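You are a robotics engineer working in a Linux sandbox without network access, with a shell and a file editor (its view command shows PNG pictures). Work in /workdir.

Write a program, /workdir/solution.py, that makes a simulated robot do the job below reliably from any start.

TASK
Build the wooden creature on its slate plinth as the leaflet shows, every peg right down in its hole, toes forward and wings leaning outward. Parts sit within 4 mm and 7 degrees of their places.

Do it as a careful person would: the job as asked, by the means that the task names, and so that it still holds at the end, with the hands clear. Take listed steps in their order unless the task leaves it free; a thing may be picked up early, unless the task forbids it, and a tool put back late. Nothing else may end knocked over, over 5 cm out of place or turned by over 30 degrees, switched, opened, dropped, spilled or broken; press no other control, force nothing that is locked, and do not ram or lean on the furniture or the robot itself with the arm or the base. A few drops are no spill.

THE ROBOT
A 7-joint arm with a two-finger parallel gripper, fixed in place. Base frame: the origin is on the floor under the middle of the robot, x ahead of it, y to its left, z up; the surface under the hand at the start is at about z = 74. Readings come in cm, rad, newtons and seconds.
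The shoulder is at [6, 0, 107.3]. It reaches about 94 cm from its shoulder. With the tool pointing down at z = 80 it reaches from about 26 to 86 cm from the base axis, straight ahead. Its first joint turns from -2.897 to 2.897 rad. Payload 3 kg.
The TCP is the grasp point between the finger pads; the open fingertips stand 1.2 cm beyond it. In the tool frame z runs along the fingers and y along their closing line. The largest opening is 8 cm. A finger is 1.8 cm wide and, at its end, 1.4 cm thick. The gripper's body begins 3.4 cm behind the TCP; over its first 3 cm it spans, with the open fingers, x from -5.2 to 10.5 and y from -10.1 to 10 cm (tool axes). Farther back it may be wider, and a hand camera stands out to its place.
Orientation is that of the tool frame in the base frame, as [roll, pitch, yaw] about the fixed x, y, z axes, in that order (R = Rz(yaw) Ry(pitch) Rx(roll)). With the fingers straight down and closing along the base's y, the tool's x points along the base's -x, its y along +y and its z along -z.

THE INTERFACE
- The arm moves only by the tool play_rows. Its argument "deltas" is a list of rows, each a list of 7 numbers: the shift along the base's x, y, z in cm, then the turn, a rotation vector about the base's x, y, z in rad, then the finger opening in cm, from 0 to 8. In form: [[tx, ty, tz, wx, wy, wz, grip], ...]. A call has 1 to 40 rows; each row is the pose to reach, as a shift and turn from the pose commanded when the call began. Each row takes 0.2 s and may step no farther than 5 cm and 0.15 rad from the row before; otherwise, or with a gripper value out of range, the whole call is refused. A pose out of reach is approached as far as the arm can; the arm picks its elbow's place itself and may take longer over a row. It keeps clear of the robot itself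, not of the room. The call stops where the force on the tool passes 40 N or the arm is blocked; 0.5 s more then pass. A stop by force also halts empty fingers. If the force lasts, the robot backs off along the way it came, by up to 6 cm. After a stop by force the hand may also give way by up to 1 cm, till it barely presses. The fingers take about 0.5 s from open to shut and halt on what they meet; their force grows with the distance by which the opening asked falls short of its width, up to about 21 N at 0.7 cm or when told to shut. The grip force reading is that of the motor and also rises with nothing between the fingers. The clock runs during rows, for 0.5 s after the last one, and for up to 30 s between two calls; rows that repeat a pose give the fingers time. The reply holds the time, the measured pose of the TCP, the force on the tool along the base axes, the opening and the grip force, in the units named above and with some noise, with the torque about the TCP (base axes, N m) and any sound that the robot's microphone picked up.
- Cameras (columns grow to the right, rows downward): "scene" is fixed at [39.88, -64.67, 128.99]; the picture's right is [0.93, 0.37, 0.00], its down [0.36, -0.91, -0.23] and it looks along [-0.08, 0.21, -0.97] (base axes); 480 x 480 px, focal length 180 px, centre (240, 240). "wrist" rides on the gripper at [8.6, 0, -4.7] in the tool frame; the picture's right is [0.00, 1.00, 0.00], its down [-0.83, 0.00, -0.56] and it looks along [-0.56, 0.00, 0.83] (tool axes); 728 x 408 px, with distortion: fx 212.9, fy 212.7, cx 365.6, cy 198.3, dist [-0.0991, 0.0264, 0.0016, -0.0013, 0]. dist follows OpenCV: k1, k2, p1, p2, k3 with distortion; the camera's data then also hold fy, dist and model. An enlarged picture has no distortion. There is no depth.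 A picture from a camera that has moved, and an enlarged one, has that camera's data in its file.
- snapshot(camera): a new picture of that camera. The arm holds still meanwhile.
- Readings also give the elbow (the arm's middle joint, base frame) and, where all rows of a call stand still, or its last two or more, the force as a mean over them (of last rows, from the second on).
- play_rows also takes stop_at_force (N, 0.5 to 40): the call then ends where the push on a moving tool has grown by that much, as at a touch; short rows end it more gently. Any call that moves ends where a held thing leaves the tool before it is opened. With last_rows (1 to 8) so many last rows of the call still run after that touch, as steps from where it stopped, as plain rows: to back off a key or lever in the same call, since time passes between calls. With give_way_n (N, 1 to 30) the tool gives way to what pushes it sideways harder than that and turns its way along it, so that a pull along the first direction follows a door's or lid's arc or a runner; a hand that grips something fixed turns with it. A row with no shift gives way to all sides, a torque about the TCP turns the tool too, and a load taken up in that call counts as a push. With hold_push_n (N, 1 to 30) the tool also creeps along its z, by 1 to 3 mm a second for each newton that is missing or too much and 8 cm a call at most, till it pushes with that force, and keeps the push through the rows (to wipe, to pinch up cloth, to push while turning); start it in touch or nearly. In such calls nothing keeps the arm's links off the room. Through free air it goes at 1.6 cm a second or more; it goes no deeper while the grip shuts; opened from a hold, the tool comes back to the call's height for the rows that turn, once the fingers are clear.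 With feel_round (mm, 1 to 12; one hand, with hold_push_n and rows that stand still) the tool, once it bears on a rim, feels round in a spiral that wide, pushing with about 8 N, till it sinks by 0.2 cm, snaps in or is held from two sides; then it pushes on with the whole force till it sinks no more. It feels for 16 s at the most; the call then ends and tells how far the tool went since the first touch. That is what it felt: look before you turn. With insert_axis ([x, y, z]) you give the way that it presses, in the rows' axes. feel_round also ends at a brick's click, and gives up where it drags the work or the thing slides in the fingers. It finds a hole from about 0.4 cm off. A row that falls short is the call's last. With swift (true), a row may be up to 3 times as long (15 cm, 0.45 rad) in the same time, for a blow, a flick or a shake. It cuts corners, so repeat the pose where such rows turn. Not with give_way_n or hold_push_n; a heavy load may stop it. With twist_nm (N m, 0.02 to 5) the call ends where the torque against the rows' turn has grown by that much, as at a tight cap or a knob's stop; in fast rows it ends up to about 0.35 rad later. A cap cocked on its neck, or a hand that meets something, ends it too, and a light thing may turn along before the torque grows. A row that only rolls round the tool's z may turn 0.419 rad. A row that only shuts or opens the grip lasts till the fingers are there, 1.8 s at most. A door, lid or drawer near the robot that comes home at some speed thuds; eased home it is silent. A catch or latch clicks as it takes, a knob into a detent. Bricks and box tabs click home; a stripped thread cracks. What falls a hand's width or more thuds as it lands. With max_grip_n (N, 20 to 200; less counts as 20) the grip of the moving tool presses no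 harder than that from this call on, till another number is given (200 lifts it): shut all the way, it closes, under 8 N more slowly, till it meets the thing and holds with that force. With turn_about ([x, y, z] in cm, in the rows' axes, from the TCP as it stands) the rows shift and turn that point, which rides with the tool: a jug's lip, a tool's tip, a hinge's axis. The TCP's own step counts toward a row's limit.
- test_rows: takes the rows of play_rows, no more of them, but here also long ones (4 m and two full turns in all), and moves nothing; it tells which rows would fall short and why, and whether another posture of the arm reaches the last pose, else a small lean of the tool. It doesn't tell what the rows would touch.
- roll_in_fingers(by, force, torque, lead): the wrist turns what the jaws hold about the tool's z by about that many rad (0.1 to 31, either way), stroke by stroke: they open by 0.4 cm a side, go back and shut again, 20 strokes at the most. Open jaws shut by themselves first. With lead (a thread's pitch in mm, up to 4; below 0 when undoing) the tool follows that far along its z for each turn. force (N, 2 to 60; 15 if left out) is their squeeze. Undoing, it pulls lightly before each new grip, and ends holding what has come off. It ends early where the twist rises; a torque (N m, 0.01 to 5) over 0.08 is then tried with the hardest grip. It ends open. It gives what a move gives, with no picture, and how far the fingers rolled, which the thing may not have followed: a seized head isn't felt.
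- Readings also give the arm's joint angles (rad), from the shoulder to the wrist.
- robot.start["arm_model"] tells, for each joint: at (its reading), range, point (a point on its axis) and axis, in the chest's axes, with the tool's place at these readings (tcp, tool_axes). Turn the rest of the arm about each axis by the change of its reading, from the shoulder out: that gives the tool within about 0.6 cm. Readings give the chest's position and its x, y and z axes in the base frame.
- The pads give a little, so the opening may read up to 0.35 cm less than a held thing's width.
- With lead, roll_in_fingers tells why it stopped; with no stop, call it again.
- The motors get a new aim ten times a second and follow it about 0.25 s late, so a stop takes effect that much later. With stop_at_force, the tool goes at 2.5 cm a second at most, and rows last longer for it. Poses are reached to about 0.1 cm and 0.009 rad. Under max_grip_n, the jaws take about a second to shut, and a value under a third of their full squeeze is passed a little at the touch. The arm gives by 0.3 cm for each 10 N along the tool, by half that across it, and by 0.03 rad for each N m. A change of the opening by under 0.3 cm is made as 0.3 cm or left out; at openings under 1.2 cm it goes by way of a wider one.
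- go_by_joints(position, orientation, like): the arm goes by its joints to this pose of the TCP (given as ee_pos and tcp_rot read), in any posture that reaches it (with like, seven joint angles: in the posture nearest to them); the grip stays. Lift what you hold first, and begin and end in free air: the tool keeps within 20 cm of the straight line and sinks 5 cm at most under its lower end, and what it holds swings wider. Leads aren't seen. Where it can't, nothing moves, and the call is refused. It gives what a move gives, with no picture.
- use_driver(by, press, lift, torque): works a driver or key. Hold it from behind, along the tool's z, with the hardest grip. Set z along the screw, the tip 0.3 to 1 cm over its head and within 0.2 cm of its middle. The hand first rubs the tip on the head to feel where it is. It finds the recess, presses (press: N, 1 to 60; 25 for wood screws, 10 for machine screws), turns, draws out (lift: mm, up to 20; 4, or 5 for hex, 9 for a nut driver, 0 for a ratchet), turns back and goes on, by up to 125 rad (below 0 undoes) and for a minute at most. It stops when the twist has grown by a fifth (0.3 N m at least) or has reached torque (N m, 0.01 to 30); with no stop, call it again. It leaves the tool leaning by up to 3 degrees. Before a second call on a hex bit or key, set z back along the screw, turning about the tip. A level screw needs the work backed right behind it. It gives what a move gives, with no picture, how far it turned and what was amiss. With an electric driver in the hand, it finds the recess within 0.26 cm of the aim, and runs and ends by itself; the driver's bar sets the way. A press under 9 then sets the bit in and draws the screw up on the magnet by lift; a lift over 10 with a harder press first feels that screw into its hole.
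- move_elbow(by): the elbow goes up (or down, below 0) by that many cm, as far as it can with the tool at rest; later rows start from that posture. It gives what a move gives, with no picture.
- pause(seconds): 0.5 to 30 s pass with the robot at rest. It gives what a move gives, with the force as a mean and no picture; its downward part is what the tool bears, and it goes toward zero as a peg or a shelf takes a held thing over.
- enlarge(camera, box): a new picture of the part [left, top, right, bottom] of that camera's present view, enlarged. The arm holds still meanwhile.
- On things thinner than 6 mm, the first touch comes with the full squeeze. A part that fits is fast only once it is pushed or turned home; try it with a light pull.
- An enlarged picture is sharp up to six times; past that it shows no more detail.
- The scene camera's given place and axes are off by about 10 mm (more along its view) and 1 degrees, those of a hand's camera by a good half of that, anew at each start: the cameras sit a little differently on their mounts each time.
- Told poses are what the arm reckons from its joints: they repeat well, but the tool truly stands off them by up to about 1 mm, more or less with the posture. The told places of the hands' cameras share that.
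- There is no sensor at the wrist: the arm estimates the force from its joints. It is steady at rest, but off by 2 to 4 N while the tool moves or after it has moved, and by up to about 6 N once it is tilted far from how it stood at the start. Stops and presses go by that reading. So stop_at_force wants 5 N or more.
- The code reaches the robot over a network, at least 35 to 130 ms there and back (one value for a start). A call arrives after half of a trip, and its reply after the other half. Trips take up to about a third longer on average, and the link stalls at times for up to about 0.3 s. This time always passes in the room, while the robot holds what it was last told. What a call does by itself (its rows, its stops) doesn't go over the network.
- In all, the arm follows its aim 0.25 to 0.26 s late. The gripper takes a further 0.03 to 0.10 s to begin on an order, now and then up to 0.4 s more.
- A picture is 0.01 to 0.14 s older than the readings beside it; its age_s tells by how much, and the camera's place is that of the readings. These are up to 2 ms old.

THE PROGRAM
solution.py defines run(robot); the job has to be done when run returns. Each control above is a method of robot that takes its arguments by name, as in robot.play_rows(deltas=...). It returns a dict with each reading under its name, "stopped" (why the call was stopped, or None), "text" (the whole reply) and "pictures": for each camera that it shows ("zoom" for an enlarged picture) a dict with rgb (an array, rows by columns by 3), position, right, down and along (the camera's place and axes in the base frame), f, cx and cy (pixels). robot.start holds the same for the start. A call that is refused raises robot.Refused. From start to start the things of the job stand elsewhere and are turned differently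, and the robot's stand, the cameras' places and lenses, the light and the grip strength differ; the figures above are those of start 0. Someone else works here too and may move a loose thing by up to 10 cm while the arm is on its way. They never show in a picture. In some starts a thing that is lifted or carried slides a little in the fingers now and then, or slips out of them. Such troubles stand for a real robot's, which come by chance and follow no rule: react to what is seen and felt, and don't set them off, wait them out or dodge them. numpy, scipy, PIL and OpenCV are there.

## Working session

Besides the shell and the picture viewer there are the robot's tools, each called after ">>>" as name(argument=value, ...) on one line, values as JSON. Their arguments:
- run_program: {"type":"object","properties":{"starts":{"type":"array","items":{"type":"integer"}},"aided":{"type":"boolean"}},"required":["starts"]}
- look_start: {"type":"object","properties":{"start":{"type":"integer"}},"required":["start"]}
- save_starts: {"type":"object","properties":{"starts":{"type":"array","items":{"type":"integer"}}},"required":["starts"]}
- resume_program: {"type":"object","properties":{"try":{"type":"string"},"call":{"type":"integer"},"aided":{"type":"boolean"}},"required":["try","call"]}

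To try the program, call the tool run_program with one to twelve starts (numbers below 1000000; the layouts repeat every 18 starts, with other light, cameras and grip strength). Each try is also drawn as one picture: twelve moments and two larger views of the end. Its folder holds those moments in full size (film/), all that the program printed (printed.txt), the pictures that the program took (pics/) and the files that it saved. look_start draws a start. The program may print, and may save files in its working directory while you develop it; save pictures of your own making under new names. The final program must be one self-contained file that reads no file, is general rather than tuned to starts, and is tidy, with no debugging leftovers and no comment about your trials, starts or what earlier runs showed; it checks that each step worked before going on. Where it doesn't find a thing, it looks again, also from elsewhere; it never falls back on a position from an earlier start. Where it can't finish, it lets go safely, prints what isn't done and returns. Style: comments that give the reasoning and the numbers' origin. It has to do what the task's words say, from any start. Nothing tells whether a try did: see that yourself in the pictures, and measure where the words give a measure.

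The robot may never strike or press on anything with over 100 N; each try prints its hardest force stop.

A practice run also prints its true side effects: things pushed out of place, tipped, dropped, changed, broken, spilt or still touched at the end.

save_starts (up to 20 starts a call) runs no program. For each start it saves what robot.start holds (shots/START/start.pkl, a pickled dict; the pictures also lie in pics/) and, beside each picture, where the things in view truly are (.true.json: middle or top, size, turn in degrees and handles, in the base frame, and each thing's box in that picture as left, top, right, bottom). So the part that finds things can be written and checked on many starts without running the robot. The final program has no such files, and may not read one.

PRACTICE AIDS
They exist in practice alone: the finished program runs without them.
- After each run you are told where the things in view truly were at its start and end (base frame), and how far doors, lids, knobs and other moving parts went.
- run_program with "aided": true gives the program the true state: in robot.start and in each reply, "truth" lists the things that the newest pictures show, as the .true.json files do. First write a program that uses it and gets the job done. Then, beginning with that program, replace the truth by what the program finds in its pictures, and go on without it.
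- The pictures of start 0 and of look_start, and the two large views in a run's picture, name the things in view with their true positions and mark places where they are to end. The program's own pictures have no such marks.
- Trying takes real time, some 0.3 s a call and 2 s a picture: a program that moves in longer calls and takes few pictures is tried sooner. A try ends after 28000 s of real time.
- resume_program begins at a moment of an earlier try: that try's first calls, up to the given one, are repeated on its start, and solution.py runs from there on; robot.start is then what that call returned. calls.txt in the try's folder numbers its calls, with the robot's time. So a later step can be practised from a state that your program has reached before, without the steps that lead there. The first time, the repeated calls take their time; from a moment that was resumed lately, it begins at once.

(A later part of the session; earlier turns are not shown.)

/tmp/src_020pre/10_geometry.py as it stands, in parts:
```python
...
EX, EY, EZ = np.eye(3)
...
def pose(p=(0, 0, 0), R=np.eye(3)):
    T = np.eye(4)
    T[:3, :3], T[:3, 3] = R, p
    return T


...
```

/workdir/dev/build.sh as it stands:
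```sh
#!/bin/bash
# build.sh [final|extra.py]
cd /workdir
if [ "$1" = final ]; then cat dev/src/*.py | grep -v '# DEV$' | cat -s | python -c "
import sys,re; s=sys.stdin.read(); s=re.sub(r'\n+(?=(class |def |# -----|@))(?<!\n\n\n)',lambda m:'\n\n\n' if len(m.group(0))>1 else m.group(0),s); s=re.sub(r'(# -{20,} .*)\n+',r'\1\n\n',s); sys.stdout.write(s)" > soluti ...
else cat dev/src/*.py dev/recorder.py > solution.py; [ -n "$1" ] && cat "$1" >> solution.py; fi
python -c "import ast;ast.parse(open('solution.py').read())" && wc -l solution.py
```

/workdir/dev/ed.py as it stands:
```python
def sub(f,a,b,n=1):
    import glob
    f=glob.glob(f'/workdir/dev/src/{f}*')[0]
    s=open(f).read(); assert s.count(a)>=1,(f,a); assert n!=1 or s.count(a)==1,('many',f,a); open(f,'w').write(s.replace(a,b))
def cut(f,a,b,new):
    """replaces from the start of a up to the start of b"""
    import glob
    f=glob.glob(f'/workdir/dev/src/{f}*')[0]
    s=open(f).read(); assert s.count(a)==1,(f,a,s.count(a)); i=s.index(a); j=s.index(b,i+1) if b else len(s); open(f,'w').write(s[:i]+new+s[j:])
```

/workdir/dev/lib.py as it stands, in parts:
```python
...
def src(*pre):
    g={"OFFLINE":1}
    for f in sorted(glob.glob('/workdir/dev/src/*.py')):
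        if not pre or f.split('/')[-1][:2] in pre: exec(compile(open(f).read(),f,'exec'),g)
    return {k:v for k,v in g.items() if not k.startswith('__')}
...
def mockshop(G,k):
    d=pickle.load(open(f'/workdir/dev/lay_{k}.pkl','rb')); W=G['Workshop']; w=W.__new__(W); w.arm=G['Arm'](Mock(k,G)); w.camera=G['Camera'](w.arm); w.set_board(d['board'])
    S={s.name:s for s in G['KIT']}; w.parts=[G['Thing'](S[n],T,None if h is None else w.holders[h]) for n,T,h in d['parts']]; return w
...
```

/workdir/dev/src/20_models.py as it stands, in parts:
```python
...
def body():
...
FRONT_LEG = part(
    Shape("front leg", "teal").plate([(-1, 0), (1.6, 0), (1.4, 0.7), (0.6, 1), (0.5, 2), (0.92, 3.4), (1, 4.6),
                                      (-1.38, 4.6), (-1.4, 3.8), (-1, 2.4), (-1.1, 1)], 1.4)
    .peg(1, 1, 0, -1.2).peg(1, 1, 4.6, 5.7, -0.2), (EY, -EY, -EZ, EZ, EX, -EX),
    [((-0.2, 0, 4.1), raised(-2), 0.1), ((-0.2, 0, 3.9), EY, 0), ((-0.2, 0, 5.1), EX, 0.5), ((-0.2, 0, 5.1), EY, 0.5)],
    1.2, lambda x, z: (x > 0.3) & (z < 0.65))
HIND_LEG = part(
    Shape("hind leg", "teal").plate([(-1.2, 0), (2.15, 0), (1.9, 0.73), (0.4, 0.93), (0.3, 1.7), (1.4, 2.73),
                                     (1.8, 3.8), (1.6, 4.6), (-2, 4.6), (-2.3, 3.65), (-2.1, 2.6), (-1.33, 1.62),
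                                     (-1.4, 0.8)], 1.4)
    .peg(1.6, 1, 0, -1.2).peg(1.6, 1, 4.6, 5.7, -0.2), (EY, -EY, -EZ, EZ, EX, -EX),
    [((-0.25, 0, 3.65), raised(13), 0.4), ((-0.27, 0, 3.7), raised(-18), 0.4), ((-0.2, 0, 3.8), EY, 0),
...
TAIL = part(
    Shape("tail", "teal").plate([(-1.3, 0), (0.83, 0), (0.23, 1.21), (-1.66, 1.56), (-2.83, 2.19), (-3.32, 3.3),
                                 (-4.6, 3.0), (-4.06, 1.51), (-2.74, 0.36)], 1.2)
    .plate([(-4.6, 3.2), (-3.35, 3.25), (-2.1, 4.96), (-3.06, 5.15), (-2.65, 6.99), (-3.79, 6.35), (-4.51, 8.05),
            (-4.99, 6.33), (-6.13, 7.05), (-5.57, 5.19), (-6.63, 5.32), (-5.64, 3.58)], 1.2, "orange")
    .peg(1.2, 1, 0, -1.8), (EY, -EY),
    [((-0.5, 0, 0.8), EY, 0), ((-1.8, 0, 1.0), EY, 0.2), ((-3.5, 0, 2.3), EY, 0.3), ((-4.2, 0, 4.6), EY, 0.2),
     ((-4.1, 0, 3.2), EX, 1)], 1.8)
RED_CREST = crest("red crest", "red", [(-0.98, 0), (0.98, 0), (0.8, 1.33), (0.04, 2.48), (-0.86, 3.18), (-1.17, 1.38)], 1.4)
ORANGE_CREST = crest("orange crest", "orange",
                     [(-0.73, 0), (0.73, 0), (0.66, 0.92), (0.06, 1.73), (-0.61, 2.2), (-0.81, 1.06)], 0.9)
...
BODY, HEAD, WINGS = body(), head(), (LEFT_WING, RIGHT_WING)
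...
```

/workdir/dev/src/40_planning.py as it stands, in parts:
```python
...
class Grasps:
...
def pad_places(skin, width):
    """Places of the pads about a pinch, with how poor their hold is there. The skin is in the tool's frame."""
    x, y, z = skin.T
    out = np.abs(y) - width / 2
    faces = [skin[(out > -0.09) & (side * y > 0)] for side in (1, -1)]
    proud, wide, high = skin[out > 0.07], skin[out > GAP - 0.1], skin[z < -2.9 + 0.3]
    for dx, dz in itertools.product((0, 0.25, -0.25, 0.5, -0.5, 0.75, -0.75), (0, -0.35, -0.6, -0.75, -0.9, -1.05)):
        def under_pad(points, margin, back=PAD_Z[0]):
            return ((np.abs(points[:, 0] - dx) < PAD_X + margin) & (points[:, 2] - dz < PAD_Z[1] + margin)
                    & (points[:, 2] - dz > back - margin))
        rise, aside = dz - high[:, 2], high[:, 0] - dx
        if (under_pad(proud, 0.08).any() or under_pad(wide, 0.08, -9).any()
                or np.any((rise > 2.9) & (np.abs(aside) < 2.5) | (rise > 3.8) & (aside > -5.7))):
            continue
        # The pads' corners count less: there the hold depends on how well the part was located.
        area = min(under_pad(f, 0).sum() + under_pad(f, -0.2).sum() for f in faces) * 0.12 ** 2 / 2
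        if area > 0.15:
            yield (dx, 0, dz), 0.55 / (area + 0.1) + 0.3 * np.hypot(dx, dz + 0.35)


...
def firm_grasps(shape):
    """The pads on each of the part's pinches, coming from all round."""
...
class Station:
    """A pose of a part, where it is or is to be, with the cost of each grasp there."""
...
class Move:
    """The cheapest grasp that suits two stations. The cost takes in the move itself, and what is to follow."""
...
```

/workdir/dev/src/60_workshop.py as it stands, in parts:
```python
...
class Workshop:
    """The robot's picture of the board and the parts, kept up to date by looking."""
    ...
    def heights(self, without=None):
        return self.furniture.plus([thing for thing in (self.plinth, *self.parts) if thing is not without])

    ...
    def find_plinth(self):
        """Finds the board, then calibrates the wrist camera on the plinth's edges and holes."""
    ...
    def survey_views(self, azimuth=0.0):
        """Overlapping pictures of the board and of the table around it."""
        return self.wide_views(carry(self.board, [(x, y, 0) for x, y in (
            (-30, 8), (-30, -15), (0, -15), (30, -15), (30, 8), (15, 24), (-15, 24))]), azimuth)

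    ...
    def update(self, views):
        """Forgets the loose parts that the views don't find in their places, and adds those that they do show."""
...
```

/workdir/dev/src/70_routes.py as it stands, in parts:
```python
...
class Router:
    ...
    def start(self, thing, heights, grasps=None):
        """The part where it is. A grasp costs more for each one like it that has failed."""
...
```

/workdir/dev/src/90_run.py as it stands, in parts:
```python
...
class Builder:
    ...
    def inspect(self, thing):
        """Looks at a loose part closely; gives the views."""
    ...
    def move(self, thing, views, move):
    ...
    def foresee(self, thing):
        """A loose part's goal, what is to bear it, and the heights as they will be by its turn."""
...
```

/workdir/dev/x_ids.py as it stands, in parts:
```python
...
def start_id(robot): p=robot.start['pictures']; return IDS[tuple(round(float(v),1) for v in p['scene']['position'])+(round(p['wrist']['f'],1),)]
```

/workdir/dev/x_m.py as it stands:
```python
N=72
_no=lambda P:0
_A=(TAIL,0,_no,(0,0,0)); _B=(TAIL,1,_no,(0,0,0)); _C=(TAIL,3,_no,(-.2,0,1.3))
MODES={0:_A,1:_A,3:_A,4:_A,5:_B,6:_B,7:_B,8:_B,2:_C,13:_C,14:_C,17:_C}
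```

>>> run_program(starts=[0,1,3,4,5,6,7,8,2,13,14,17])

```text
start 0: the program ran to its end; ended at 329 s after 300 calls; force stops 0; side effects: none; picture: runs/030_start0/film.png
truly, at the start (base frame, cm): slim front leg middle [61.7, -46.9, 75.3], turned 62.0 degrees; slim front leg middle [72.5, -28.6, 75.3], turned -36.0 degrees; big hind leg middle [44.8, -51.7, 78.0], turned -11.0 degrees; big hind leg middle [53.5, -51.5, 78.0], turned -81.0 degrees; creature body middle [26.5, -52.7, 77.1], turned -135.0 degrees; creature neck middle [73.5, -20.5, 75.8], turned 63.0 degrees; plumed tail middle [43.2, -62.8, 79.7], turned -135.0 degrees; red crest middle [24.7, -67.2, 77.1], turned -135.0 degrees; orange crest middle [18.0, -61.2, 76.6], turned -135.0 degrees; left wing middle [28.5, -69.9, 74.9], turned 63.0 degrees; right wing middle [82.0, -24.4, 75.1], turned 143.0 degrees; yellow ruff middle [59.0, -20.2, 75.9], turned -135.0 degrees; creature head middle [35.6, -12.4, 75.7], turned -110.0 degrees; cream horn middle [41.0, -25.5, 74.7], turned -20.0 degrees; cream horn middle [64.1, -33.2, 75.3], turned -168.0 degrees; slate plinth middle [42.8, -40.0, 75.9], turned -135.0 degrees
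truly, at the end (base frame, cm): slim front leg middle [72.5, -28.6, 75.3], turned -36.0 degrees; big hind leg middle [44.8, -51.7, 78.0], turned -11.0 degrees; creature body middle [26.4, -52.7, 77.1], turned -135.0 degrees; creature neck middle [73.5, -20.5, 75.8], turned 63.0 degrees; plumed tail middle [43.2, -62.9, 79.7], turned -135.0 degrees; red crest middle [24.6, -67.2, 77.1], turned -135.0 degrees; orange crest middle [18.0, -61.2, 76.6], turned -135.0 degrees; left wing middle [28.5, -69.9, 74.9], turned 63.0 degrees; right wing middle [82.0, -24.4, 75.0], turned 143.0 degrees; yellow ruff middle [59.0, -20.2, 75.9], turned -135.0 degrees; creature head middle [35.6, -12.4, 75.7], turned -110.0 degrees; cream horn middle [41.0, -25.5, 74.7], turned -20.0 degrees; model parts board middle [48.1, -45.2, 75.2], turned -135.0 degrees; slate plinth middle [42.8, -39.9, 75.9], turned -135.0 degrees; creature leaflet middle [71.0, -61.1, 87.3], turned -135.0 degrees; blue postcard pack middle [39.0, -97.0, 75.1], turned -138.0 degrees
0 4.1 p0 w1.2 g0.8 t31/31 c0.4/0.4 table [-0.77  0.    1.82]
closings 72 []
wall 428 cpu 14 MB 251

start 1: the program ran to its end; ended at 374 s after 338 calls; force stops 1, the hardest at 40 N; side effects: none; picture: runs/030_start1/film.png
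truly, at the start (base frame, cm): slim front leg middle [70.0, 7.7, 75.3], turned 116.0 degrees; slim front leg middle [82.7, 42.1, 75.0], turned -170.0 degrees; big hind leg middle [65.8, 18.2, 78.0], turned 94.0 degrees; big hind leg middle [79.8, -5.1, 78.0], turned -34.0 degrees; creature body middle [56.0, -8.6, 77.1], turned -90.0 degrees; creature neck middle [68.6, 37.1, 75.8], turned 179.0 degrees; plumed tail middle [75.0, -3.8, 79.7], turned -90.0 degrees; red crest middle [65.0, -20.1, 77.1], turned -90.0 degrees; orange crest middle [56.0, -20.6, 76.6], turned -90.0 degrees; left wing middle [70.1, -16.0, 74.9], turned 0.0 degrees; right wing middle [71.7, 50.9, 75.0], turned -135.0 degrees; yellow ruff middle [56.0, 37.5, 75.9], turned -90.0 degrees; creature head middle [55.5, 50.8, 76.1], turned -138.0 degrees; cream horn middle [45.2, 26.7, 74.7], turned 67.0 degrees
truly, at the end (base frame, cm): slim front leg middle [70.0, 7.7, 75.3], turned 116.0 degrees; big hind leg middle [65.8, 18.1, 78.0], turned 94.0 degrees; big hind leg middle [79.8, -5.2, 78.0], turned -35.0 degrees; creature body middle [56.0, -8.6, 77.1], turned -90.0 degrees; plumed tail middle [75.0, -3.9, 79.7], turned -90.0 degrees; red crest middle [65.0, -20.1, 77.1], turned -90.0 degrees; orange crest middle [56.0, -20.6, 76.6], turned -90.0 degrees; left wing middle [70.0, -16.0, 74.9], turned 0.0 degrees; yellow ruff middle [56.0, 37.5, 75.9], turned -90.0 degrees; model parts board middle [66.0, 12.0, 75.2], turned -90.0 degrees; slate plinth middle [58.5, 12.0, 75.9], turned -90.0 degrees; creature leaflet middle [93.5, 17.0, 87.3], turned -90.0 degrees; blue postcard pack middle [96.2, -31.0, 75.1], turned -93.0 degrees; folded red t-shirt middle [61.0, -41.1, 75.0], turned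 -91.0 degrees; folded red t-shirt middle [60.0, -41.5, 77.1], turned -89.0 degrees
1 4.1 p0 w1.2 g0.8 t31/31 c0.4/0.4 table [-0.77  0.    1.82]
10 [('BIG', 10, 0.1, 't at 40 N (the re')]
closings 74 [('BIG', 10, 0.1, 't at 40 N (the re')]
wall 462 cpu 16 MB 276

start 3: the program ran to its end; ended at 293 s after 290 calls; force stops 0; side effects: none; picture: runs/030_start3/film.png
truly, at the start (base frame, cm): slim front leg middle [67.7, -4.1, 75.3], turned 49.0 degrees; slim front leg middle [70.9, 30.9, 75.3], turned 29.0 degrees; big hind leg middle [74.8, 9.9, 78.0], turned -25.0 degrees; big hind leg middle [80.1, -15.8, 78.0], turned -43.0 degrees; creature body middle [56.0, -13.6, 77.1], turned -90.0 degrees; creature neck middle [70.7, 23.5, 75.8], turned -2.0 degrees; plumed tail middle [75.0, -8.8, 79.7], turned -90.0 degrees; red crest middle [65.0, -25.1, 77.1], turned -90.0 degrees; orange crest middle [56.0, -25.6, 76.6], turned -90.0 degrees; left wing middle [76.0, -2.6, 74.9], turned -138.0 degrees; right wing middle [64.1, 34.8, 75.7], turned 0.0 degrees; yellow ruff middle [56.0, 32.5, 75.9], turned -90.0 degrees; creature head middle [44.1, 33.5, 75.7], turned -77.0 degrees; cream horn middle [60.8, 27.7, 75.3], turned -61.0 degrees; cream horn middle [74.0, 47.3, 74.7], turned -58.0 degrees; slate plinth middle [58.5, 7.0, 75.9], turned -90.0 degrees
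truly, at the end (base frame, cm): slim front leg middle [67.7, -4.1, 75.3], turned 49.0 degrees; slim front leg middle [70.9, 30.9, 75.3], turned 29.0 degrees; big hind leg middle [74.8, 9.8, 78.0], turned -25.0 degrees; big hind leg middle [80.1, -15.9, 78.0], turned -43.0 degrees; creature body middle [56.0, -13.6, 77.1], turned -90.0 degrees; creature neck middle [70.7, 23.5, 75.8], turned -2.0 degrees; plumed tail middle [75.0, -8.9, 79.7], turned -90.0 degrees; red crest middle [65.0, -25.1, 77.1], turned -90.0 degrees; orange crest middle [56.0, -25.6, 76.6], turned -90.0 degrees; left wing middle [76.0, -2.6, 74.9], turned -138.0 degrees; right wing middle [64.1, 34.8, 75.7], turned 0.0 degrees; yellow ruff middle [56.0, 32.5, 75.9], turned -90.0 degrees; creature head middle [44.1, 33.5, 75.7], turned -77.0 degrees; model parts board middle [66.0, 7.0, 75.2], turned -90.0 degrees; slate plinth middle [58.5, 7.0, 75.9], turned -90.0 degrees; creature leaflet middle [93.5, 12.0, 87.3], turned -90.0 degrees
3 4.1 p0 w1.2 g0.8 t31/31 c0.4/0.4 table [-0.77 -0.    1.82]
closings 72 []
wall 396 cpu 15 MB 251

start 4: the program ran to its end; ended at 368 s after 322 calls; force stops 1, the hardest at 40 N; side effects: none; picture: runs/030_start4/film.png
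truly, at the start (base frame, cm): slim front leg middle [70.9, -1.2, 75.3], turned -178.0 degrees; slim front leg middle [76.7, 10.9, 75.3], turned 24.0 degrees; big hind leg middle [80.7, -22.6, 78.0], turned 83.0 degrees; big hind leg middle [78.1, -0.8, 78.0], turned 79.0 degrees; creature body middle [56.0, -28.5, 77.1], turned -90.0 degrees; creature neck middle [67.4, 26.4, 75.8], turned 68.0 degrees; plumed tail middle [75.0, -23.8, 79.7], turned -90.0 degrees; red crest middle [65.0, -40.1, 77.1], turned -90.0 degrees; orange crest middle [56.0, -40.6, 76.6], turned -90.0 degrees; left wing middle [82.4, -31.6, 74.7], turned 179.0 degrees; right wing middle [80.6, 21.9, 75.1], turned -4.0 degrees; yellow ruff middle [56.0, 17.5, 75.9], turned -90.0 degrees; creature head middle [55.0, 9.5, 76.3], turned -169.0 degrees; cream horn middle [51.7, 24.8, 75.3], turned -55.0 degrees; cream horn middle [71.6, 15.9, 75.3], turned -176.0 degrees; slate plinth middle [58.5, -8.0, 75.9], turned -90.0 degrees
truly, at the end (base frame, cm): slim front leg middle [70.9, -1.2, 75.3], turned -178.0 degrees; big hind leg middle [80.7, -22.7, 78.0], turned 84.0 degrees; creature body middle [56.0, -28.6, 77.1], turned -90.0 degrees; creature neck middle [67.4, 26.4, 75.8], turned 68.0 degrees; plumed tail middle [75.0, -23.9, 79.7], turned -90.0 degrees; red crest middle [65.0, -40.1, 77.1], turned -90.0 degrees; orange crest middle [56.0, -40.6, 76.6], turned -90.0 degrees; left wing middle [82.5, -31.6, 74.7], turned 178.0 degrees; yellow ruff middle [56.0, 17.5, 75.9], turned -90.0 degrees; creature head middle [55.0, 9.4, 76.3], turned -169.0 degrees; model parts board middle [66.0, -8.0, 75.2], turned -90.0 degrees; slate plinth middle [58.5, -8.0, 75.9], turned -90.0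 degrees; creature leaflet middle [93.5, -3.0, 87.3], turned -90.0 degrees; blue postcard pack middle [96.2, -51.0, 75.1], turned -93.0 degrees; folded red t-shirt middle [61.0, -61.1, 75.0], turned -91.0 degrees; folded red t-shirt middle [60.0, -61.5, 77.1], turned -89.0 degrees
4 4.2 p0 w1.2 g0.8 t31/31 c0.4/0.4 table [-0.19 -0.    1.83]
64 [('BIG', 64, 0.09, 't at 40 N (the re')]
closings 72 [('BIG', 64, 0.09, 't at 40 N (the re')]
wall 457 cpu 16 MB 277

start 5: the program ran to its end; ended at 314 s after 299 calls; force stops 0; side effects: none; picture: runs/030_start5/film.png
truly, at the start (base frame, cm): slim front leg middle [79.6, 17.9, 75.3], turned 69.0 degrees; slim front leg middle [70.2, 26.8, 75.3], turned 64.0 degrees; big hind leg middle [79.1, -4.7, 78.0], turned 104.0 degrees; big hind leg middle [73.1, 3.0, 78.0], turned 67.0 degrees; creature body middle [56.0, -18.5, 77.1], turned -90.0 degrees; creature neck middle [61.9, 33.4, 75.8], turned -143.0 degrees; plumed tail middle [75.0, -13.8, 79.7], turned -90.0 degrees; red crest middle [65.0, -30.1, 77.1], turned -90.0 degrees; orange crest middle [56.0, -30.5, 76.6], turned -90.0 degrees; left wing middle [81.7, -25.0, 74.6], turned -142.0 degrees; right wing middle [78.9, 26.1, 74.8], turned -94.0 degrees; yellow ruff middle [56.0, 27.5, 75.9], turned -90.0 degrees; creature head middle [47.6, 3.7, 75.9], turned 27.0 degrees; cream horn middle [51.1, 22.9, 75.3], turned -43.0 degrees; cream horn middle [63.9, 19.4, 75.3], turned -99.0 degrees; folded red t-shirt middle [60.0, -51.4, 77.1], turned -89.0 degrees
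truly, at the end (base frame, cm): slim front leg middle [79.6, 17.8, 75.3], turned 69.0 degrees; slim front leg middle [70.2, 26.8, 75.3], turned 64.0 degrees; big hind leg middle [79.1, -4.8, 78.0], turned 104.0 degrees; big hind leg middle [73.1, 2.9, 78.0], turned 67.0 degrees; creature body middle [56.0, -18.6, 77.1], turned -90.0 degrees; creature neck middle [61.9, 33.4, 75.8], turned -143.0 degrees; plumed tail middle [75.0, -13.9, 79.7], turned -90.0 degrees; red crest middle [65.0, -30.1, 77.1], turned -90.0 degrees; orange crest middle [56.0, -30.6, 76.6], turned -90.0 degrees; left wing middle [81.7, -25.1, 74.6], turned -142.0 degrees; right wing middle [79.0, 26.0, 74.8], turned -94.0 degrees; yellow ruff middle [56.0, 27.5, 75.9], turned -90.0 degrees; creature head middle [47.6, 3.7, 75.9], turned 27.0 degrees; cream horn middle [51.1, 22.9, 75.3], turned -43.0 degrees; model parts board middle [66.0, 2.0, 75.2], turned -90.0 degrees; slate plinth middle [58.5, 2.0, 75.9], turned -90.0 degrees
5 4.5 p1 w1.2 g1.4 t31/31 c0.3/0.3 table [-1.49  0.    2.03]
closings 72 []
wall 421 cpu 16 MB 250

start 6: the program ran to its end; ended at 304 s after 295 calls; force stops 0; side effects: none; picture: runs/030_start6/film.png
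truly, at the start (base frame, cm): slim front leg middle [78.4, -1.2, 75.3], turned 56.0 degrees; slim front leg middle [65.3, 18.7, 75.3], turned 91.0 degrees; big hind leg middle [67.9, -14.2, 78.0], turned -177.0 degrees; big hind leg middle [72.4, -27.0, 78.0], turned -39.0 degrees; creature body middle [56.0, -18.5, 77.1], turned -90.0 degrees; creature neck middle [71.7, 22.9, 75.8], turned -146.0 degrees; plumed tail middle [75.0, -13.8, 79.7], turned -90.0 degrees; red crest middle [65.0, -30.1, 77.1], turned -90.0 degrees; orange crest middle [56.0, -30.6, 76.6], turned -90.0 degrees; left wing middle [82.1, -24.9, 74.6], turned -103.0 degrees; right wing middle [77.8, 39.3, 75.1], turned -172.0 degrees; yellow ruff middle [56.0, 27.5, 75.9], turned -90.0 degrees; creature head middle [58.2, 18.9, 76.3], turned 34.0 degrees; cream horn middle [55.8, 41.5, 74.7], turned -176.0 degrees; cream horn middle [69.1, 35.3, 75.3], turned -114.0 degrees; slate plinth middle [58.5, 2.0, 75.9], turned -90.0 degrees
truly, at the end (base frame, cm): slim front leg middle [65.3, 18.7, 75.3], turned 91.0 degrees; big hind leg middle [67.9, -14.2, 78.0], turned -177.0 degrees; big hind leg middle [72.4, -27.1, 78.0], turned -39.0 degrees; creature body middle [56.0, -18.6, 77.1], turned -90.0 degrees; creature neck middle [71.7, 22.9, 75.8], turned -146.0 degrees; plumed tail middle [75.0, -13.9, 79.7], turned -90.0 degrees; red crest middle [65.0, -30.1, 77.1], turned -90.0 degrees; orange crest middle [56.0, -30.6, 76.6], turned -90.0 degrees; left wing middle [82.1, -24.9, 74.6], turned -103.0 degrees; right wing middle [77.8, 39.2, 75.1], turned -172.0 degrees; yellow ruff middle [56.0, 27.5, 75.9], turned -90.0 degrees; creature head middle [58.2, 18.9, 76.3], turned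 34.0 degrees; model parts board middle [66.0, 2.0, 75.2], turned -90.0 degrees; slate plinth middle [58.5, 2.0, 75.9], turned -90.0 degrees; creature leaflet middle [93.5, 7.0, 87.3], turned -90.0 degrees; blue postcard pack middle [96.2, -41.0, 75.1], turned -93.0 degrees
6 4.7 p1 w1.2 g1.3 t31/31 c0.4/0.4 table [-1.06  0.    1.78]
closings 72 []
wall 419 cpu 15 MB 250

start 7: the program ran to its end; ended at 340 s after 300 calls; force stops 0; side effects: none; picture: runs/030_start7/film.png
truly, at the start (base frame, cm): slim front leg middle [75.9, -10.3, 75.3], turned -74.0 degrees; slim front leg middle [70.7, 27.4, 75.3], turned 85.0 degrees; big hind leg middle [68.8, -25.7, 78.0], turned 88.0 degrees; big hind leg middle [70.7, -2.7, 78.0], turned -100.0 degrees; creature body middle [56.0, -28.5, 77.1], turned -90.0 degrees; creature neck middle [79.0, 10.4, 75.8], turned 5.0 degrees; plumed tail middle [75.0, -23.8, 79.7], turned -90.0 degrees; red crest middle [65.0, -40.1, 77.1], turned -90.0 degrees; orange crest middle [56.0, -40.5, 76.6], turned -90.0 degrees; left wing middle [69.9, -32.4, 74.9], turned 9.0 degrees; right wing middle [68.4, 12.5, 74.9], turned -126.0 degrees; yellow ruff middle [56.0, 17.5, 75.9], turned -90.0 degrees; creature head middle [45.6, 22.1, 75.7], turned 9.0 degrees; cream horn middle [45.7, 29.9, 74.7], turned 96.0 degrees; cream horn middle [64.0, 31.3, 74.7], turned 89.0 degrees
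truly, at the end (base frame, cm): big hind leg middle [68.8, -25.8, 78.0], turned 88.0 degrees; big hind leg middle [70.7, -2.8, 78.0], turned -100.0 degrees; creature body middle [56.0, -28.6, 77.1], turned -90.0 degrees; plumed tail middle [75.0, -23.9, 79.7], turned -90.0 degrees; red crest middle [65.0, -40.1, 77.1], turned -90.0 degrees; orange crest middle [56.0, -40.6, 76.6], turned -90.0 degrees; left wing middle [69.9, -32.5, 74.9], turned 9.0 degrees; yellow ruff middle [56.0, 17.4, 75.9], turned -90.0 degrees; creature head middle [45.6, 22.1, 75.7], turned 9.0 degrees; model parts board middle [66.0, -8.0, 75.2], turned -90.0 degrees; slate plinth middle [58.5, -8.0, 75.9], turned -90.0 degrees; creature leaflet middle [93.1, -3.1, 87.3], turned -91.0 degrees; blue postcard pack middle [96.2, -51.0, 75.1], turned -93.0 degrees; folded red t-shirt middle [61.0, -61.1, 75.0], turned -91.0 degrees; folded red t-shirt middle [60.0, -61.5, 77.1], turned -89.0 degrees
7 4.6 p1 w1.2 g1.4 t31/31 c0.3/0.3 table [-1.71 -0.    2.16]
closings 72 []
wall 438 cpu 14 MB 250

start 8: the program ran to its end; ended at 304 s after 293 calls; force stops 0; side effects: none; picture: runs/030_start8/film.png
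truly, at the start (base frame, cm): slim front leg middle [73.2, 38.3, 75.3], turned 78.0 degrees; slim front leg middle [69.6, 58.9, 75.3], turned 135.0 degrees; big hind leg middle [66.3, 27.8, 78.0], turned 97.0 degrees; big hind leg middle [70.4, 10.4, 78.0], turned -72.0 degrees; creature body middle [56.0, 6.5, 77.1], turned -90.0 degrees; creature neck middle [78.3, 48.9, 75.8], turned -93.0 degrees; plumed tail middle [75.0, 11.2, 79.7], turned -90.0 degrees; red crest middle [65.0, -5.1, 77.1], turned -90.0 degrees; left wing middle [80.5, 8.8, 74.7], turned -46.0 degrees; right wing middle [65.9, 50.9, 76.2], turned -30.0 degrees; yellow ruff middle [56.0, 52.5, 75.9], turned -90.0 degrees; creature head middle [58.7, 40.9, 76.3], turned -38.0 degrees; cream horn middle [42.8, 58.1, 74.7], turned 116.0 degrees; cream horn middle [79.6, 44.0, 75.3], turned 18.0 degrees; slate plinth middle [58.5, 27.0, 75.9], turned -90.0 degrees; model parts board middle [66.0, 27.0, 75.2], turned -90.0 degrees
truly, at the end (base frame, cm): slim front leg middle [73.2, 38.3, 75.3], turned 78.0 degrees; slim front leg middle [69.6, 58.9, 75.3], turned 134.0 degrees; big hind leg middle [66.3, 27.7, 78.0], turned 97.0 degrees; big hind leg middle [70.4, 10.3, 78.0], turned -72.0 degrees; creature body middle [56.0, 6.4, 77.1], turned -90.0 degrees; creature neck middle [78.3, 48.9, 75.8], turned -93.0 degrees; plumed tail middle [75.0, 11.1, 79.7], turned -90.0 degrees; red crest middle [65.0, -5.1, 77.1], turned -90.0 degrees; orange crest middle [56.0, -5.6, 76.6], turned -90.0 degrees; left wing middle [80.6, 8.7, 74.7], turned -47.0 degrees; right wing middle [65.9, 50.9, 76.2], turned -30.0 degrees; yellow ruff middle [56.0, 52.5, 75.9], turned -90.0 degrees; creature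 head middle [58.7, 40.8, 76.3], turned -38.0 degrees; cream horn middle [42.8, 58.1, 74.7], turned 116.0 degrees; cream horn middle [79.6, 44.0, 75.3], turned 18.0 degrees; model parts board middle [66.0, 27.0, 75.2], turned -90.0 degrees
8 4.5 p1 w1.2 g1.4 t31/31 c0.3/0.3 table [-1.49 -0.    2.03]
closings 72 []
wall 422 cpu 15 MB 250

start 2: the program ran to its end; ended at 253 s after 234 calls; force stops 2, the hardest at 17074 N; side effects: near hind leg on the floor; model tail on the floor; model high crest on the floor; relief red was pushed out of place; picture: runs/030_start2/film.png
truly, at the start (base frame, cm): slim front leg middle [65.4, 10.1, 75.3], turned 0.0 degrees; slim front leg middle [66.0, 37.8, 75.3], turned -135.0 degrees; big hind leg middle [68.2, 1.3, 78.0], turned -100.0 degrees; big hind leg middle [71.9, -3.9, 78.0], turned 75.0 degrees; creature body middle [56.0, -8.5, 77.1], turned -90.0 degrees; creature neck middle [73.8, 46.4, 75.8], turned -49.0 degrees; plumed tail middle [75.0, -3.8, 79.7], turned -90.0 degrees; red crest middle [65.0, -20.1, 77.1], turned -90.0 degrees; left wing middle [79.9, -12.1, 74.6], turned -168.0 degrees; right wing middle [77.7, 36.7, 75.1], turned 130.0 degrees; yellow ruff middle [56.0, 37.5, 75.9], turned -90.0 degrees; creature head middle [60.5, 26.8, 76.3], turned -78.0 degrees; cream horn middle [50.4, 38.2, 75.1], turned 103.0 degrees
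truly, at the end (base frame, cm): slim front leg middle [67.6, 9.7, 75.3], turned 2.0 degrees; slim front leg middle [60.5, 37.1, 75.3], turned -54.0 degrees; big hind leg middle [48.9, 17.8, 75.3], turned -160.0 degrees; creature body middle [60.8, -9.1, 77.1], turned -71.0 degrees; creature neck middle [67.3, 51.4, 75.2], turned 9.0 degrees; left wing middle [65.3, 32.7, 75.1], turned 18.0 degrees; right wing middle [76.9, 40.1, 74.6], turned 165.0 degrees; yellow ruff middle [55.7, 33.2, 75.0], turned -48.0 degrees; creature head middle [52.8, 24.0, 76.5], turned 122.0 degrees; cream horn middle [30.2, 25.3, 74.7], turned 90.0 degrees; cream horn middle [95.9, 43.8, 74.7], turned 175.0 degrees; blue postcard pack middle [96.2, -31.0, 75.1], turned -93.0 degrees; model parts board middle [65.3, 8.9, 75.2], turned -80.0 degrees; slate plinth middle [60.8, 10.6, 75.9], turned -82.0 degrees; cream postcard pack middle [95.7, -45.0, 75.1], turned -86.0 degrees; folded red t-shirt middle [61.0, -41.0, 75.0], turned -91.0 degrees
2 4.9 p3 w1.2 g2.0 t1/1 c0.2/0.2 table [-5.15  0.    6.8 ]
8 [('jolt', 8, 0.72)]
16 [('BIG', 16, 15.02, 't at 2241 N (the ')]
37 [('BIG', 37, 28.9, 't at 17074 N (the')]
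Traceback (most recent call last):
  File "solution.py", line 2357, in run
    else: _run(r)
          ~~~~^^^
  File "solution.py", line 2375, in _run
    views=b.inspect(t); H=shop.heights(without=t)
  File "solution.py", line 2120, in inspect
    raise Trouble(f"the {thing.shape.name} is not where it was")
<run_path>.Trouble: the tail is not where it was
wall 358 cpu 18 MB 277

start 13: the program ran to its end; ended at 408 s after 371 calls; force stops 1, the hardest at 110 N; side effects: none; picture: runs/030_start13/film.png
truly, at the start (base frame, cm): slim front leg middle [68.7, 8.6, 75.3], turned -111.0 degrees; slim front leg middle [67.0, 21.8, 75.3], turned -28.0 degrees; big hind leg middle [67.1, -6.6, 78.0], turned 63.0 degrees; big hind leg middle [73.3, -2.8, 78.0], turned -144.0 degrees; creature body middle [56.0, -18.6, 77.1], turned -90.0 degrees; creature neck middle [79.7, 18.1, 75.8], turned -135.0 degrees; plumed tail middle [75.0, -13.8, 79.7], turned -90.0 degrees; red crest middle [65.0, -30.1, 77.1], turned -90.0 degrees; left wing middle [71.3, -24.5, 75.7], turned -170.0 degrees; right wing middle [78.9, 27.9, 75.1], turned -80.0 degrees; yellow ruff middle [56.0, 27.5, 75.9], turned -90.0 degrees; creature head middle [47.6, 34.3, 75.7], turned -176.0 degrees; cream horn middle [56.1, 39.7, 75.3], turned 91.0 degrees; slate plinth middle [58.5, 2.0, 75.9], turned -90.0 degrees
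truly, at the end (base frame, cm): slim front leg middle [69.0, 8.3, 75.3], turned -111.0 degrees; slim front leg middle [67.3, 21.5, 75.3], turned -28.0 degrees; big hind leg middle [67.1, -7.1, 78.0], turned 63.0 degrees; big hind leg middle [73.3, -3.4, 78.0], turned -145.0 degrees; creature body middle [56.4, -18.9, 77.1], turned -90.0 degrees; creature neck middle [79.9, 17.5, 75.8], turned -134.0 degrees; plumed tail middle [74.9, -14.3, 79.7], turned -91.0 degrees; red crest middle [64.7, -30.4, 77.1], turned -91.0 degrees; orange crest middle [55.7, -30.7, 76.6], turned -91.0 degrees; left wing middle [70.9, -24.9, 75.7], turned -173.0 degrees; right wing middle [79.4, 27.5, 75.1], turned -80.0 degrees; yellow ruff middle [56.7, 27.1, 75.9], turned -90.0 degrees; creature head middle [47.6, 34.3, 75.7], turned -176.0 degrees; model parts board middle [66.0, 1.7, 75.2], turned -91.0 degrees; slate plinth middle [58.9, 1.7, 75.9], turned -90.0 degrees; creature leaflet middle [93.5, 7.0, 87.3], turned -90.0 degrees
13 4.4 p3 w1.2 g1.8 t1/1 c0.1/0.1 table [-4.4  0.   6.5]
42 [('BIG', 42, 0.3, '')]
50 [('jolt', 50, 0.33)]
71 [('BIG', 71, 0.16, 't at 110 N (the r')]
closings 79 [('BIG', 42, 0.3, ''), ('jolt', 50, 0.33), ('jolt', 66, 0.14), ('BIG', 71, 0.16, 't at 110 N (the r')]
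wall 602 cpu 20 MB 285

start 14: the program ran to its end; ended at 287 s after 281 calls; force stops 2, the hardest at 40 N; side effects: none; picture: runs/030_start14/film.png
truly, at the start (base frame, cm): slim front leg middle [79.8, -2.8, 75.3], turned -100.0 degrees; slim front leg middle [66.8, 24.1, 75.3], turned -100.0 degrees; big hind leg middle [74.1, 6.1, 78.0], turned -166.0 degrees; big hind leg middle [72.9, -0.5, 78.0], turned -54.0 degrees; creature body middle [56.0, -13.6, 77.1], turned -90.0 degrees; creature neck middle [61.7, 27.7, 75.8], turned 89.0 degrees; plumed tail middle [75.0, -8.8, 79.7], turned -90.0 degrees; red crest middle [65.0, -25.1, 77.1], turned -90.0 degrees; orange crest middle [56.0, -25.6, 76.6], turned -90.0 degrees; left wing middle [66.7, -10.1, 75.8], turned 28.0 degrees; right wing middle [80.4, 28.3, 75.3], turned 173.0 degrees; yellow ruff middle [56.0, 32.5, 75.9], turned -90.0 degrees; creature head middle [54.1, 22.0, 76.3], turned -114.0 degrees; cream horn middle [51.9, 45.8, 75.0], turned -5.0 degrees; cream horn middle [79.7, 36.0, 75.3], turned 2.0 degrees; slate plinth middle [58.5, 7.0, 75.9], turned -90.0 degrees
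truly, at the end (base frame, cm): slim front leg middle [79.3, -3.3, 75.3], turned -101.0 degrees; slim front leg middle [66.8, 24.2, 75.3], turned -104.0 degrees; big hind leg middle [70.4, 5.2, 76.4], turned -167.0 degrees; big hind leg middle [72.5, -0.7, 78.0], turned -54.0 degrees; creature body middle [54.9, -13.6, 77.1], turned -92.0 degrees; creature neck middle [61.5, 27.7, 75.8], turned 88.0 degrees; plumed tail middle [75.0, -8.6, 79.7], turned -90.0 degrees; red crest middle [65.0, -24.9, 77.1], turned -90.0 degrees; orange crest middle [56.0, -25.3, 76.6], turned -90.0 degrees; left wing middle [66.1, -10.6, 75.6], turned 29.0 degrees; right wing middle [80.5, 28.1, 75.2], turned 172.0 degrees; yellow ruff middle [55.9, 32.7, 75.9], turned -91.0 degrees; creature head middle [53.6, 22.2, 76.3], turned -115.0 degrees; cream horn middle [51.7, 46.6, 74.8], turned -13.0 degrees; cream horn middle [79.6, 35.8, 75.3], turned 1.0 degrees; model parts board middle [66.0, 7.2, 75.2], turned -90.0 degrees
14 4.4 p3 w1.2 g1.8 t1/1 c0.1/0.1 table [-4.4 -0.   6.5]
10 [('BIG', 10, 0.19, 't at 40 N (the re')]
18 [('jolt', 18, 0.4)]
26 [('jolt', 26, 0.35)]
49 [('BIG', 49, 0.31, 't at 40 N (the re')]
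closings 49 [('BIG', 10, 0.19, 't at 40 N (the re'), ('jolt', 18, 0.4), ('jolt', 26, 0.35), ('BIG', 49, 0.31, 't at 40 N (the re')]
wall 409 cpu 20 MB 285

start 17: the program ran to its end; ended at 290 s after 276 calls; force stops 2, the hardest at 74 N; side effects: none; picture: runs/030_start17/film.png
truly, at the start (base frame, cm): slim front leg middle [75.1, 0.4, 75.3], turned 85.0 degrees; slim front leg middle [70.3, 36.1, 75.3], turned -86.0 degrees; big hind leg middle [69.3, -2.9, 78.0], turned 49.0 degrees; big hind leg middle [71.5, 10.2, 78.0], turned -10.0 degrees; creature body middle [56.0, -13.5, 77.1], turned -90.0 degrees; creature neck middle [70.4, 40.9, 75.8], turned -69.0 degrees; plumed tail middle [75.0, -8.8, 79.7], turned -90.0 degrees; red crest middle [65.0, -25.1, 77.1], turned -90.0 degrees; orange crest middle [56.0, -25.5, 76.6], turned -90.0 degrees; left wing middle [72.6, -15.4, 74.9], turned -34.0 degrees; right wing middle [81.4, 44.9, 75.2], turned -61.0 degrees; yellow ruff middle [56.0, 32.5, 75.9], turned -90.0 degrees; creature head middle [38.7, 32.5, 75.7], turned -122.0 degrees; cream horn middle [49.3, 21.3, 74.7], turned -78.0 degrees; slate plinth middle [58.5, 7.0, 75.9], turned -90.0 degrees; model parts board middle [66.0, 7.0, 75.2], turned -90.0 degrees
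truly, at the end (base frame, cm): slim front leg middle [75.0, -0.7, 75.3], turned 83.0 degrees; slim front leg middle [70.6, 35.2, 75.3], turned -88.0 degrees; big hind leg middle [69.3, -3.9, 78.0], turned 48.0 degrees; big hind leg middle [71.6, 9.1, 78.0], turned -11.0 degrees; creature body middle [55.8, -13.8, 77.1], turned -91.0 degrees; creature neck middle [70.8, 39.9, 75.8], turned -70.0 degrees; plumed tail middle [74.9, -9.3, 79.7], turned -90.0 degrees; red crest middle [64.8, -25.4, 77.1], turned -90.0 degrees; orange crest middle [55.7, -25.8, 76.6], turned -90.0 degrees; left wing middle [72.4, -16.7, 74.9], turned -36.0 degrees; right wing middle [82.2, 43.3, 75.0], turned -64.0 degrees; yellow ruff middle [55.8, 32.3, 75.9], turned -91.0 degrees; creature head middle [38.7, 32.5, 75.7], turned -122.0 degrees; model parts board middle [66.0, 6.6, 75.2], turned -90.0 degrees; slate plinth middle [58.3, 6.7, 75.9], turned -90.0 degrees; creature leaflet middle [93.5, 12.0, 87.3], turned -90.0 degrees
17 4.4 p3 w1.2 g1.8 t1/1 c0.1/0.1 table [-4.4  0.   6.5]
5 [('BIG', 5, 0.34, 't at 59 N (the re')]
6 [('BIG', 6, 0.11, 't at 74 N (the re')]
38 [('jolt', 38, 0.41)]
46 [('jolt', 46, 0.47)]
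closings 46 [('BIG', 5, 0.34, 't at 59 N (the re'), ('BIG', 6, 0.11, 't at 74 N (the re'), ('jolt', 38, 0.41), ('jolt', 46, 0.47)]
wall 403 cpu 18 MB 277
```

```bash
cd /workdir/dev
cat > e1.py <<'E'
from ed import *
sub('40','''        if (under_pad(proud, 0.08).any() or under_pad(wide, 0.08, -9).any()
                or np.any((rise > 2.9) & (np.abs(aside) < 2.5) | (rise > 3.8) & (aside > -5.7))):
            continue''','''        # The part keeps 0.5 cm from the palm, the box on one side of it, and the camera and its bracket on the other.
        headroom = np.array([np.inf, 3.8, 2.9, 5.5, 4.3])[np.digitize(aside, (-5.7, -2.5, 2.5, 6.6))]
        if under_pad(proud, 0.08).any() or under_pad(wide, 0.08, -9).any() or np.any(rise > headroom):
            continue''')
sub('20','''((-4.2, 0, 4.6), EY, 0.2),
     ((-4.1, 0, 3.2), EX, 1)], 1.8)''','''((-4.1, 0, 3.2), EX, 1),
     ((-4.2, 0, 4.6), EY, 7)], 1.8)     # the last resort: jaws that shut on the plume's spikes may jolt the whole board''')
E
PYTHONPATH=. python e1.py; cat > tp.py <<'E'
from lib import *
G=src(); globals().update(G)
g=firm_grasps(TAIL)
for p in range(3):
    sel=(g.dev_pinches==p)&(g.poses[:,2,2]<-.7); print(p,sorted({(int(round(np.degrees(np.arctan2(-T[0,2],-T[2,2])))),int(np.sign(T[1,1]))) for T in g.poses[sel]}))
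for k in (0,1,2,3,4,5,6,7,8,9,12,13,14,15,16,17):
    w=mockshop(G,k); B=Builder(w); R=B.router
    w.parts=[p for p in w.parts if p.shape not in (FRONT_LEG,HIND_LEG,BODY,RED_CREST,ORANGE_CREST)]
    t=next(p for p in w.parts if p.shape is TAIL); goal,bearer,later=B.foresee(t)
    here=R.start(t,later); there=Station(TAIL,goal,later,R.kinematics,bearer)
    for p in (0,1):
        m=Move(here,there,np.where(here.grasps.dev_pinches==p,0,np.inf)); print(k,m.dev,m.on_part[:3,3].round(2),m.on_part[:3,0].round(1),end=' | ')
    print()
E
OMP_NUM_THREADS=1 python tp.py
```

```text
0 [(15, 1), (23, 1), (30, -1), (30, 1), (38, -1), (38, 1), (45, -1), (45, 1)]
1 [(15, 1), (23, 1), (30, -1), (30, 1), (38, -1), (38, 1), (45, -1), (45, 1)]
2 [(38, -1), (38, 1), (45, -1), (45, 1)]
0 4.0 p0 w1.2 g0.8 t16/15 c0.5/0.3 body [-0.75  0.    1.8 ] [-1.   0.   0.3] | 0 4.5 p1 w1.2 g1.3 t16/15 c0.5/0.3 body [-1.33  0.    1.8 ] [-1.   0.   0.3] | 
1 4.0 p0 w1.2 g0.8 t16/15 c0.5/0.3 body [-0.75 -0.    1.8 ] [-1.   0.   0.3] | 1 4.5 p1 w1.2 g1.3 t16/15 c0.5/0.3 body [-1.33  0.    1.8 ] [-1.   0.   0.3] | 
2 4.0 p0 w1.2 g0.8 t16/15 c0.5/0.3 body [-0.75 -0.    1.8 ] [-1.  -0.   0.3] | 2 4.3 p1 w1.2 g1.3 t16/15 c0.3/0.3 body [-1.33  0.    1.8 ] [-1.  -0.   0.3] | 
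3 4.0 p0 w1.2 g0.8 t16/15 c0.5/0.3 body [-0.75 -0.    1.8 ] [-1.  -0.   0.3] | 3 4.3 p1 w1.2 g1.3 t16/15 c0.3/0.3 body [-1.33 -0.    1.8 ] [-1.  -0.   0.3] | 
4 3.8 p0 w1.2 g0.8 t16/15 c0.3/0.3 body [-0.75  0.    1.8 ] [-1.  -0.   0.3] | 4 4.3 p1 w1.2 g1.3 t16/15 c0.3/0.3 body [-1.33  0.    1.8 ] [-1.  -0.   0.3] | 
5 4.0 p0 w1.2 g0.8 t16/15 c0.5/0.3 body [-0.75  0.    1.8 ] [-1.  -0.   0.3] | 5 4.3 p1 w1.2 g1.3 t16/15 c0.3/0.3 body [-1.33 -0.    1.8 ] [-1.  -0.   0.3] | 
6 4.0 p0 w1.2 g0.8 t15/15 c0.5/0.3 body [-0.75  0.    1.8 ] [-1.   0.   0.3] | 6 4.3 p1 w1.2 g1.3 t15/15 c0.3/0.3 body [-1.33  0.    1.8 ] [-1.   0.   0.3] | 
7 3.8 p0 w1.2 g0.8 t16/15 c0.3/0.3 body [-0.75  0.    1.8 ] [-1.  -0.   0.3] | 7 4.3 p1 w1.2 g1.3 t16/15 c0.3/0.3 body [-1.33  0.    1.8 ] [-1.  -0.   0.3] | 
8 4.0 p0 w1.2 g0.8 t16/15 c0.5/0.3 body [-0.75  0.    1.8 ] [-1.  -0.   0.3] | 8 4.3 p1 w1.2 g1.3 t16/15 c0.3/0.3 body [-1.33  0.    1.8 ] [-1.  -0.   0.3] | 
9 4.0 p0 w1.2 g0.8 t15/15 c0.5/0.3 body [-0.75  0.    1.8 ] [-1.  -0.   0.3] | 9 4.3 p1 w1.2 g1.3 t15/15 c0.3/0.3 body [-1.33  0.    1.8 ] [-1.  -0.   0.3] | 
12 4.0 p0 w1.2 g0.8 t16/15 c0.5/0.3 body [-0.75 -0.    1.8 ] [-1.  -0.   0.3] | 12 4.5 p1 w1.2 g1.3 t16/15 c0.5/0.3 body [-1.33 -0.    1.8 ] [-1.  -0.   0.3] | 
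13 4.0 p0 w1.2 g0.8 t16/15 c0.5/0.3 body [-0.75  0.    1.8 ] [-1.  -0.   0.3] | 13 4.3 p1 w1.2 g1.3 t16/15 c0.3/0.3 body [-1.33  0.    1.8 ] [-1.  -0.   0.3] | 
14 4.0 p0 w1.2 g0.8 t16/15 c0.5/0.3 body [-0.75  0.    1.8 ] [-1.  -0.   0.3] | 14 4.5 p1 w1.2 g1.3 t16/15 c0.5/0.3 body [-1.33  0.    1.8 ] [-1.  -0.   0.3] | 
15 4.0 p0 w1.2 g0.8 t16/15 c0.5/0.3 body [-0.75  0.    1.8 ] [-1.  -0.   0.3] | 15 4.3 p1 w1.2 g1.3 t16/15 c0.3/0.3 body [-1.33  0.    1.8 ] [-1.  -0.   0.3] | 
16 3.8 p0 w1.2 g0.8 t16/15 c0.3/0.3 body [-0.75  0.    1.8 ] [-1.   0.   0.3] | 16 4.3 p1 w1.2 g1.3 t16/15 c0.3/0.3 body [-1.33  0.    1.8 ] [-1.   0.   0.3] | 
17 4.0 p0 w1.2 g0.8 t16/15 c0.5/0.3 body [-0.75 -0.    1.8 ] [-1.  -0.   0.3] | 17 4.5 p1 w1.2 g1.3 t16/15 c0.5/0.3 body [-1.33 -0.    1.8 ] [-1.  -0.   0.3] | 
```

```bash
cd /workdir/dev; cat > x_tail.py <<'E'
def _run(robot):
    shop=Workshop(robot); b=Builder(shop); arm=shop.arm; shop.find_plinth(); shop.update(shop.survey_views())
    t=next(p for p in shop.parts if p.shape is TAIL); body=next(p for p in shop.parts if p.shape is BODY); b.inspect(body); home=t.into
    for k in range(4):
        views=b.inspect(t); H=shop.heights(without=t)
        into,goal=(body,body.T@pose((-4.65,0,5))) if k%2==0 else (home,home.T)
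        m=Move(b.router.start(t,H),Station(TAIL,goal,H,arm.kinematics,into)); print(m.dev)
        if m.cost>9: return
        b.move(t,views,m)
E
cd ..; dev/build.sh dev/x_tail.py
```

```text
2376 solution.py
```

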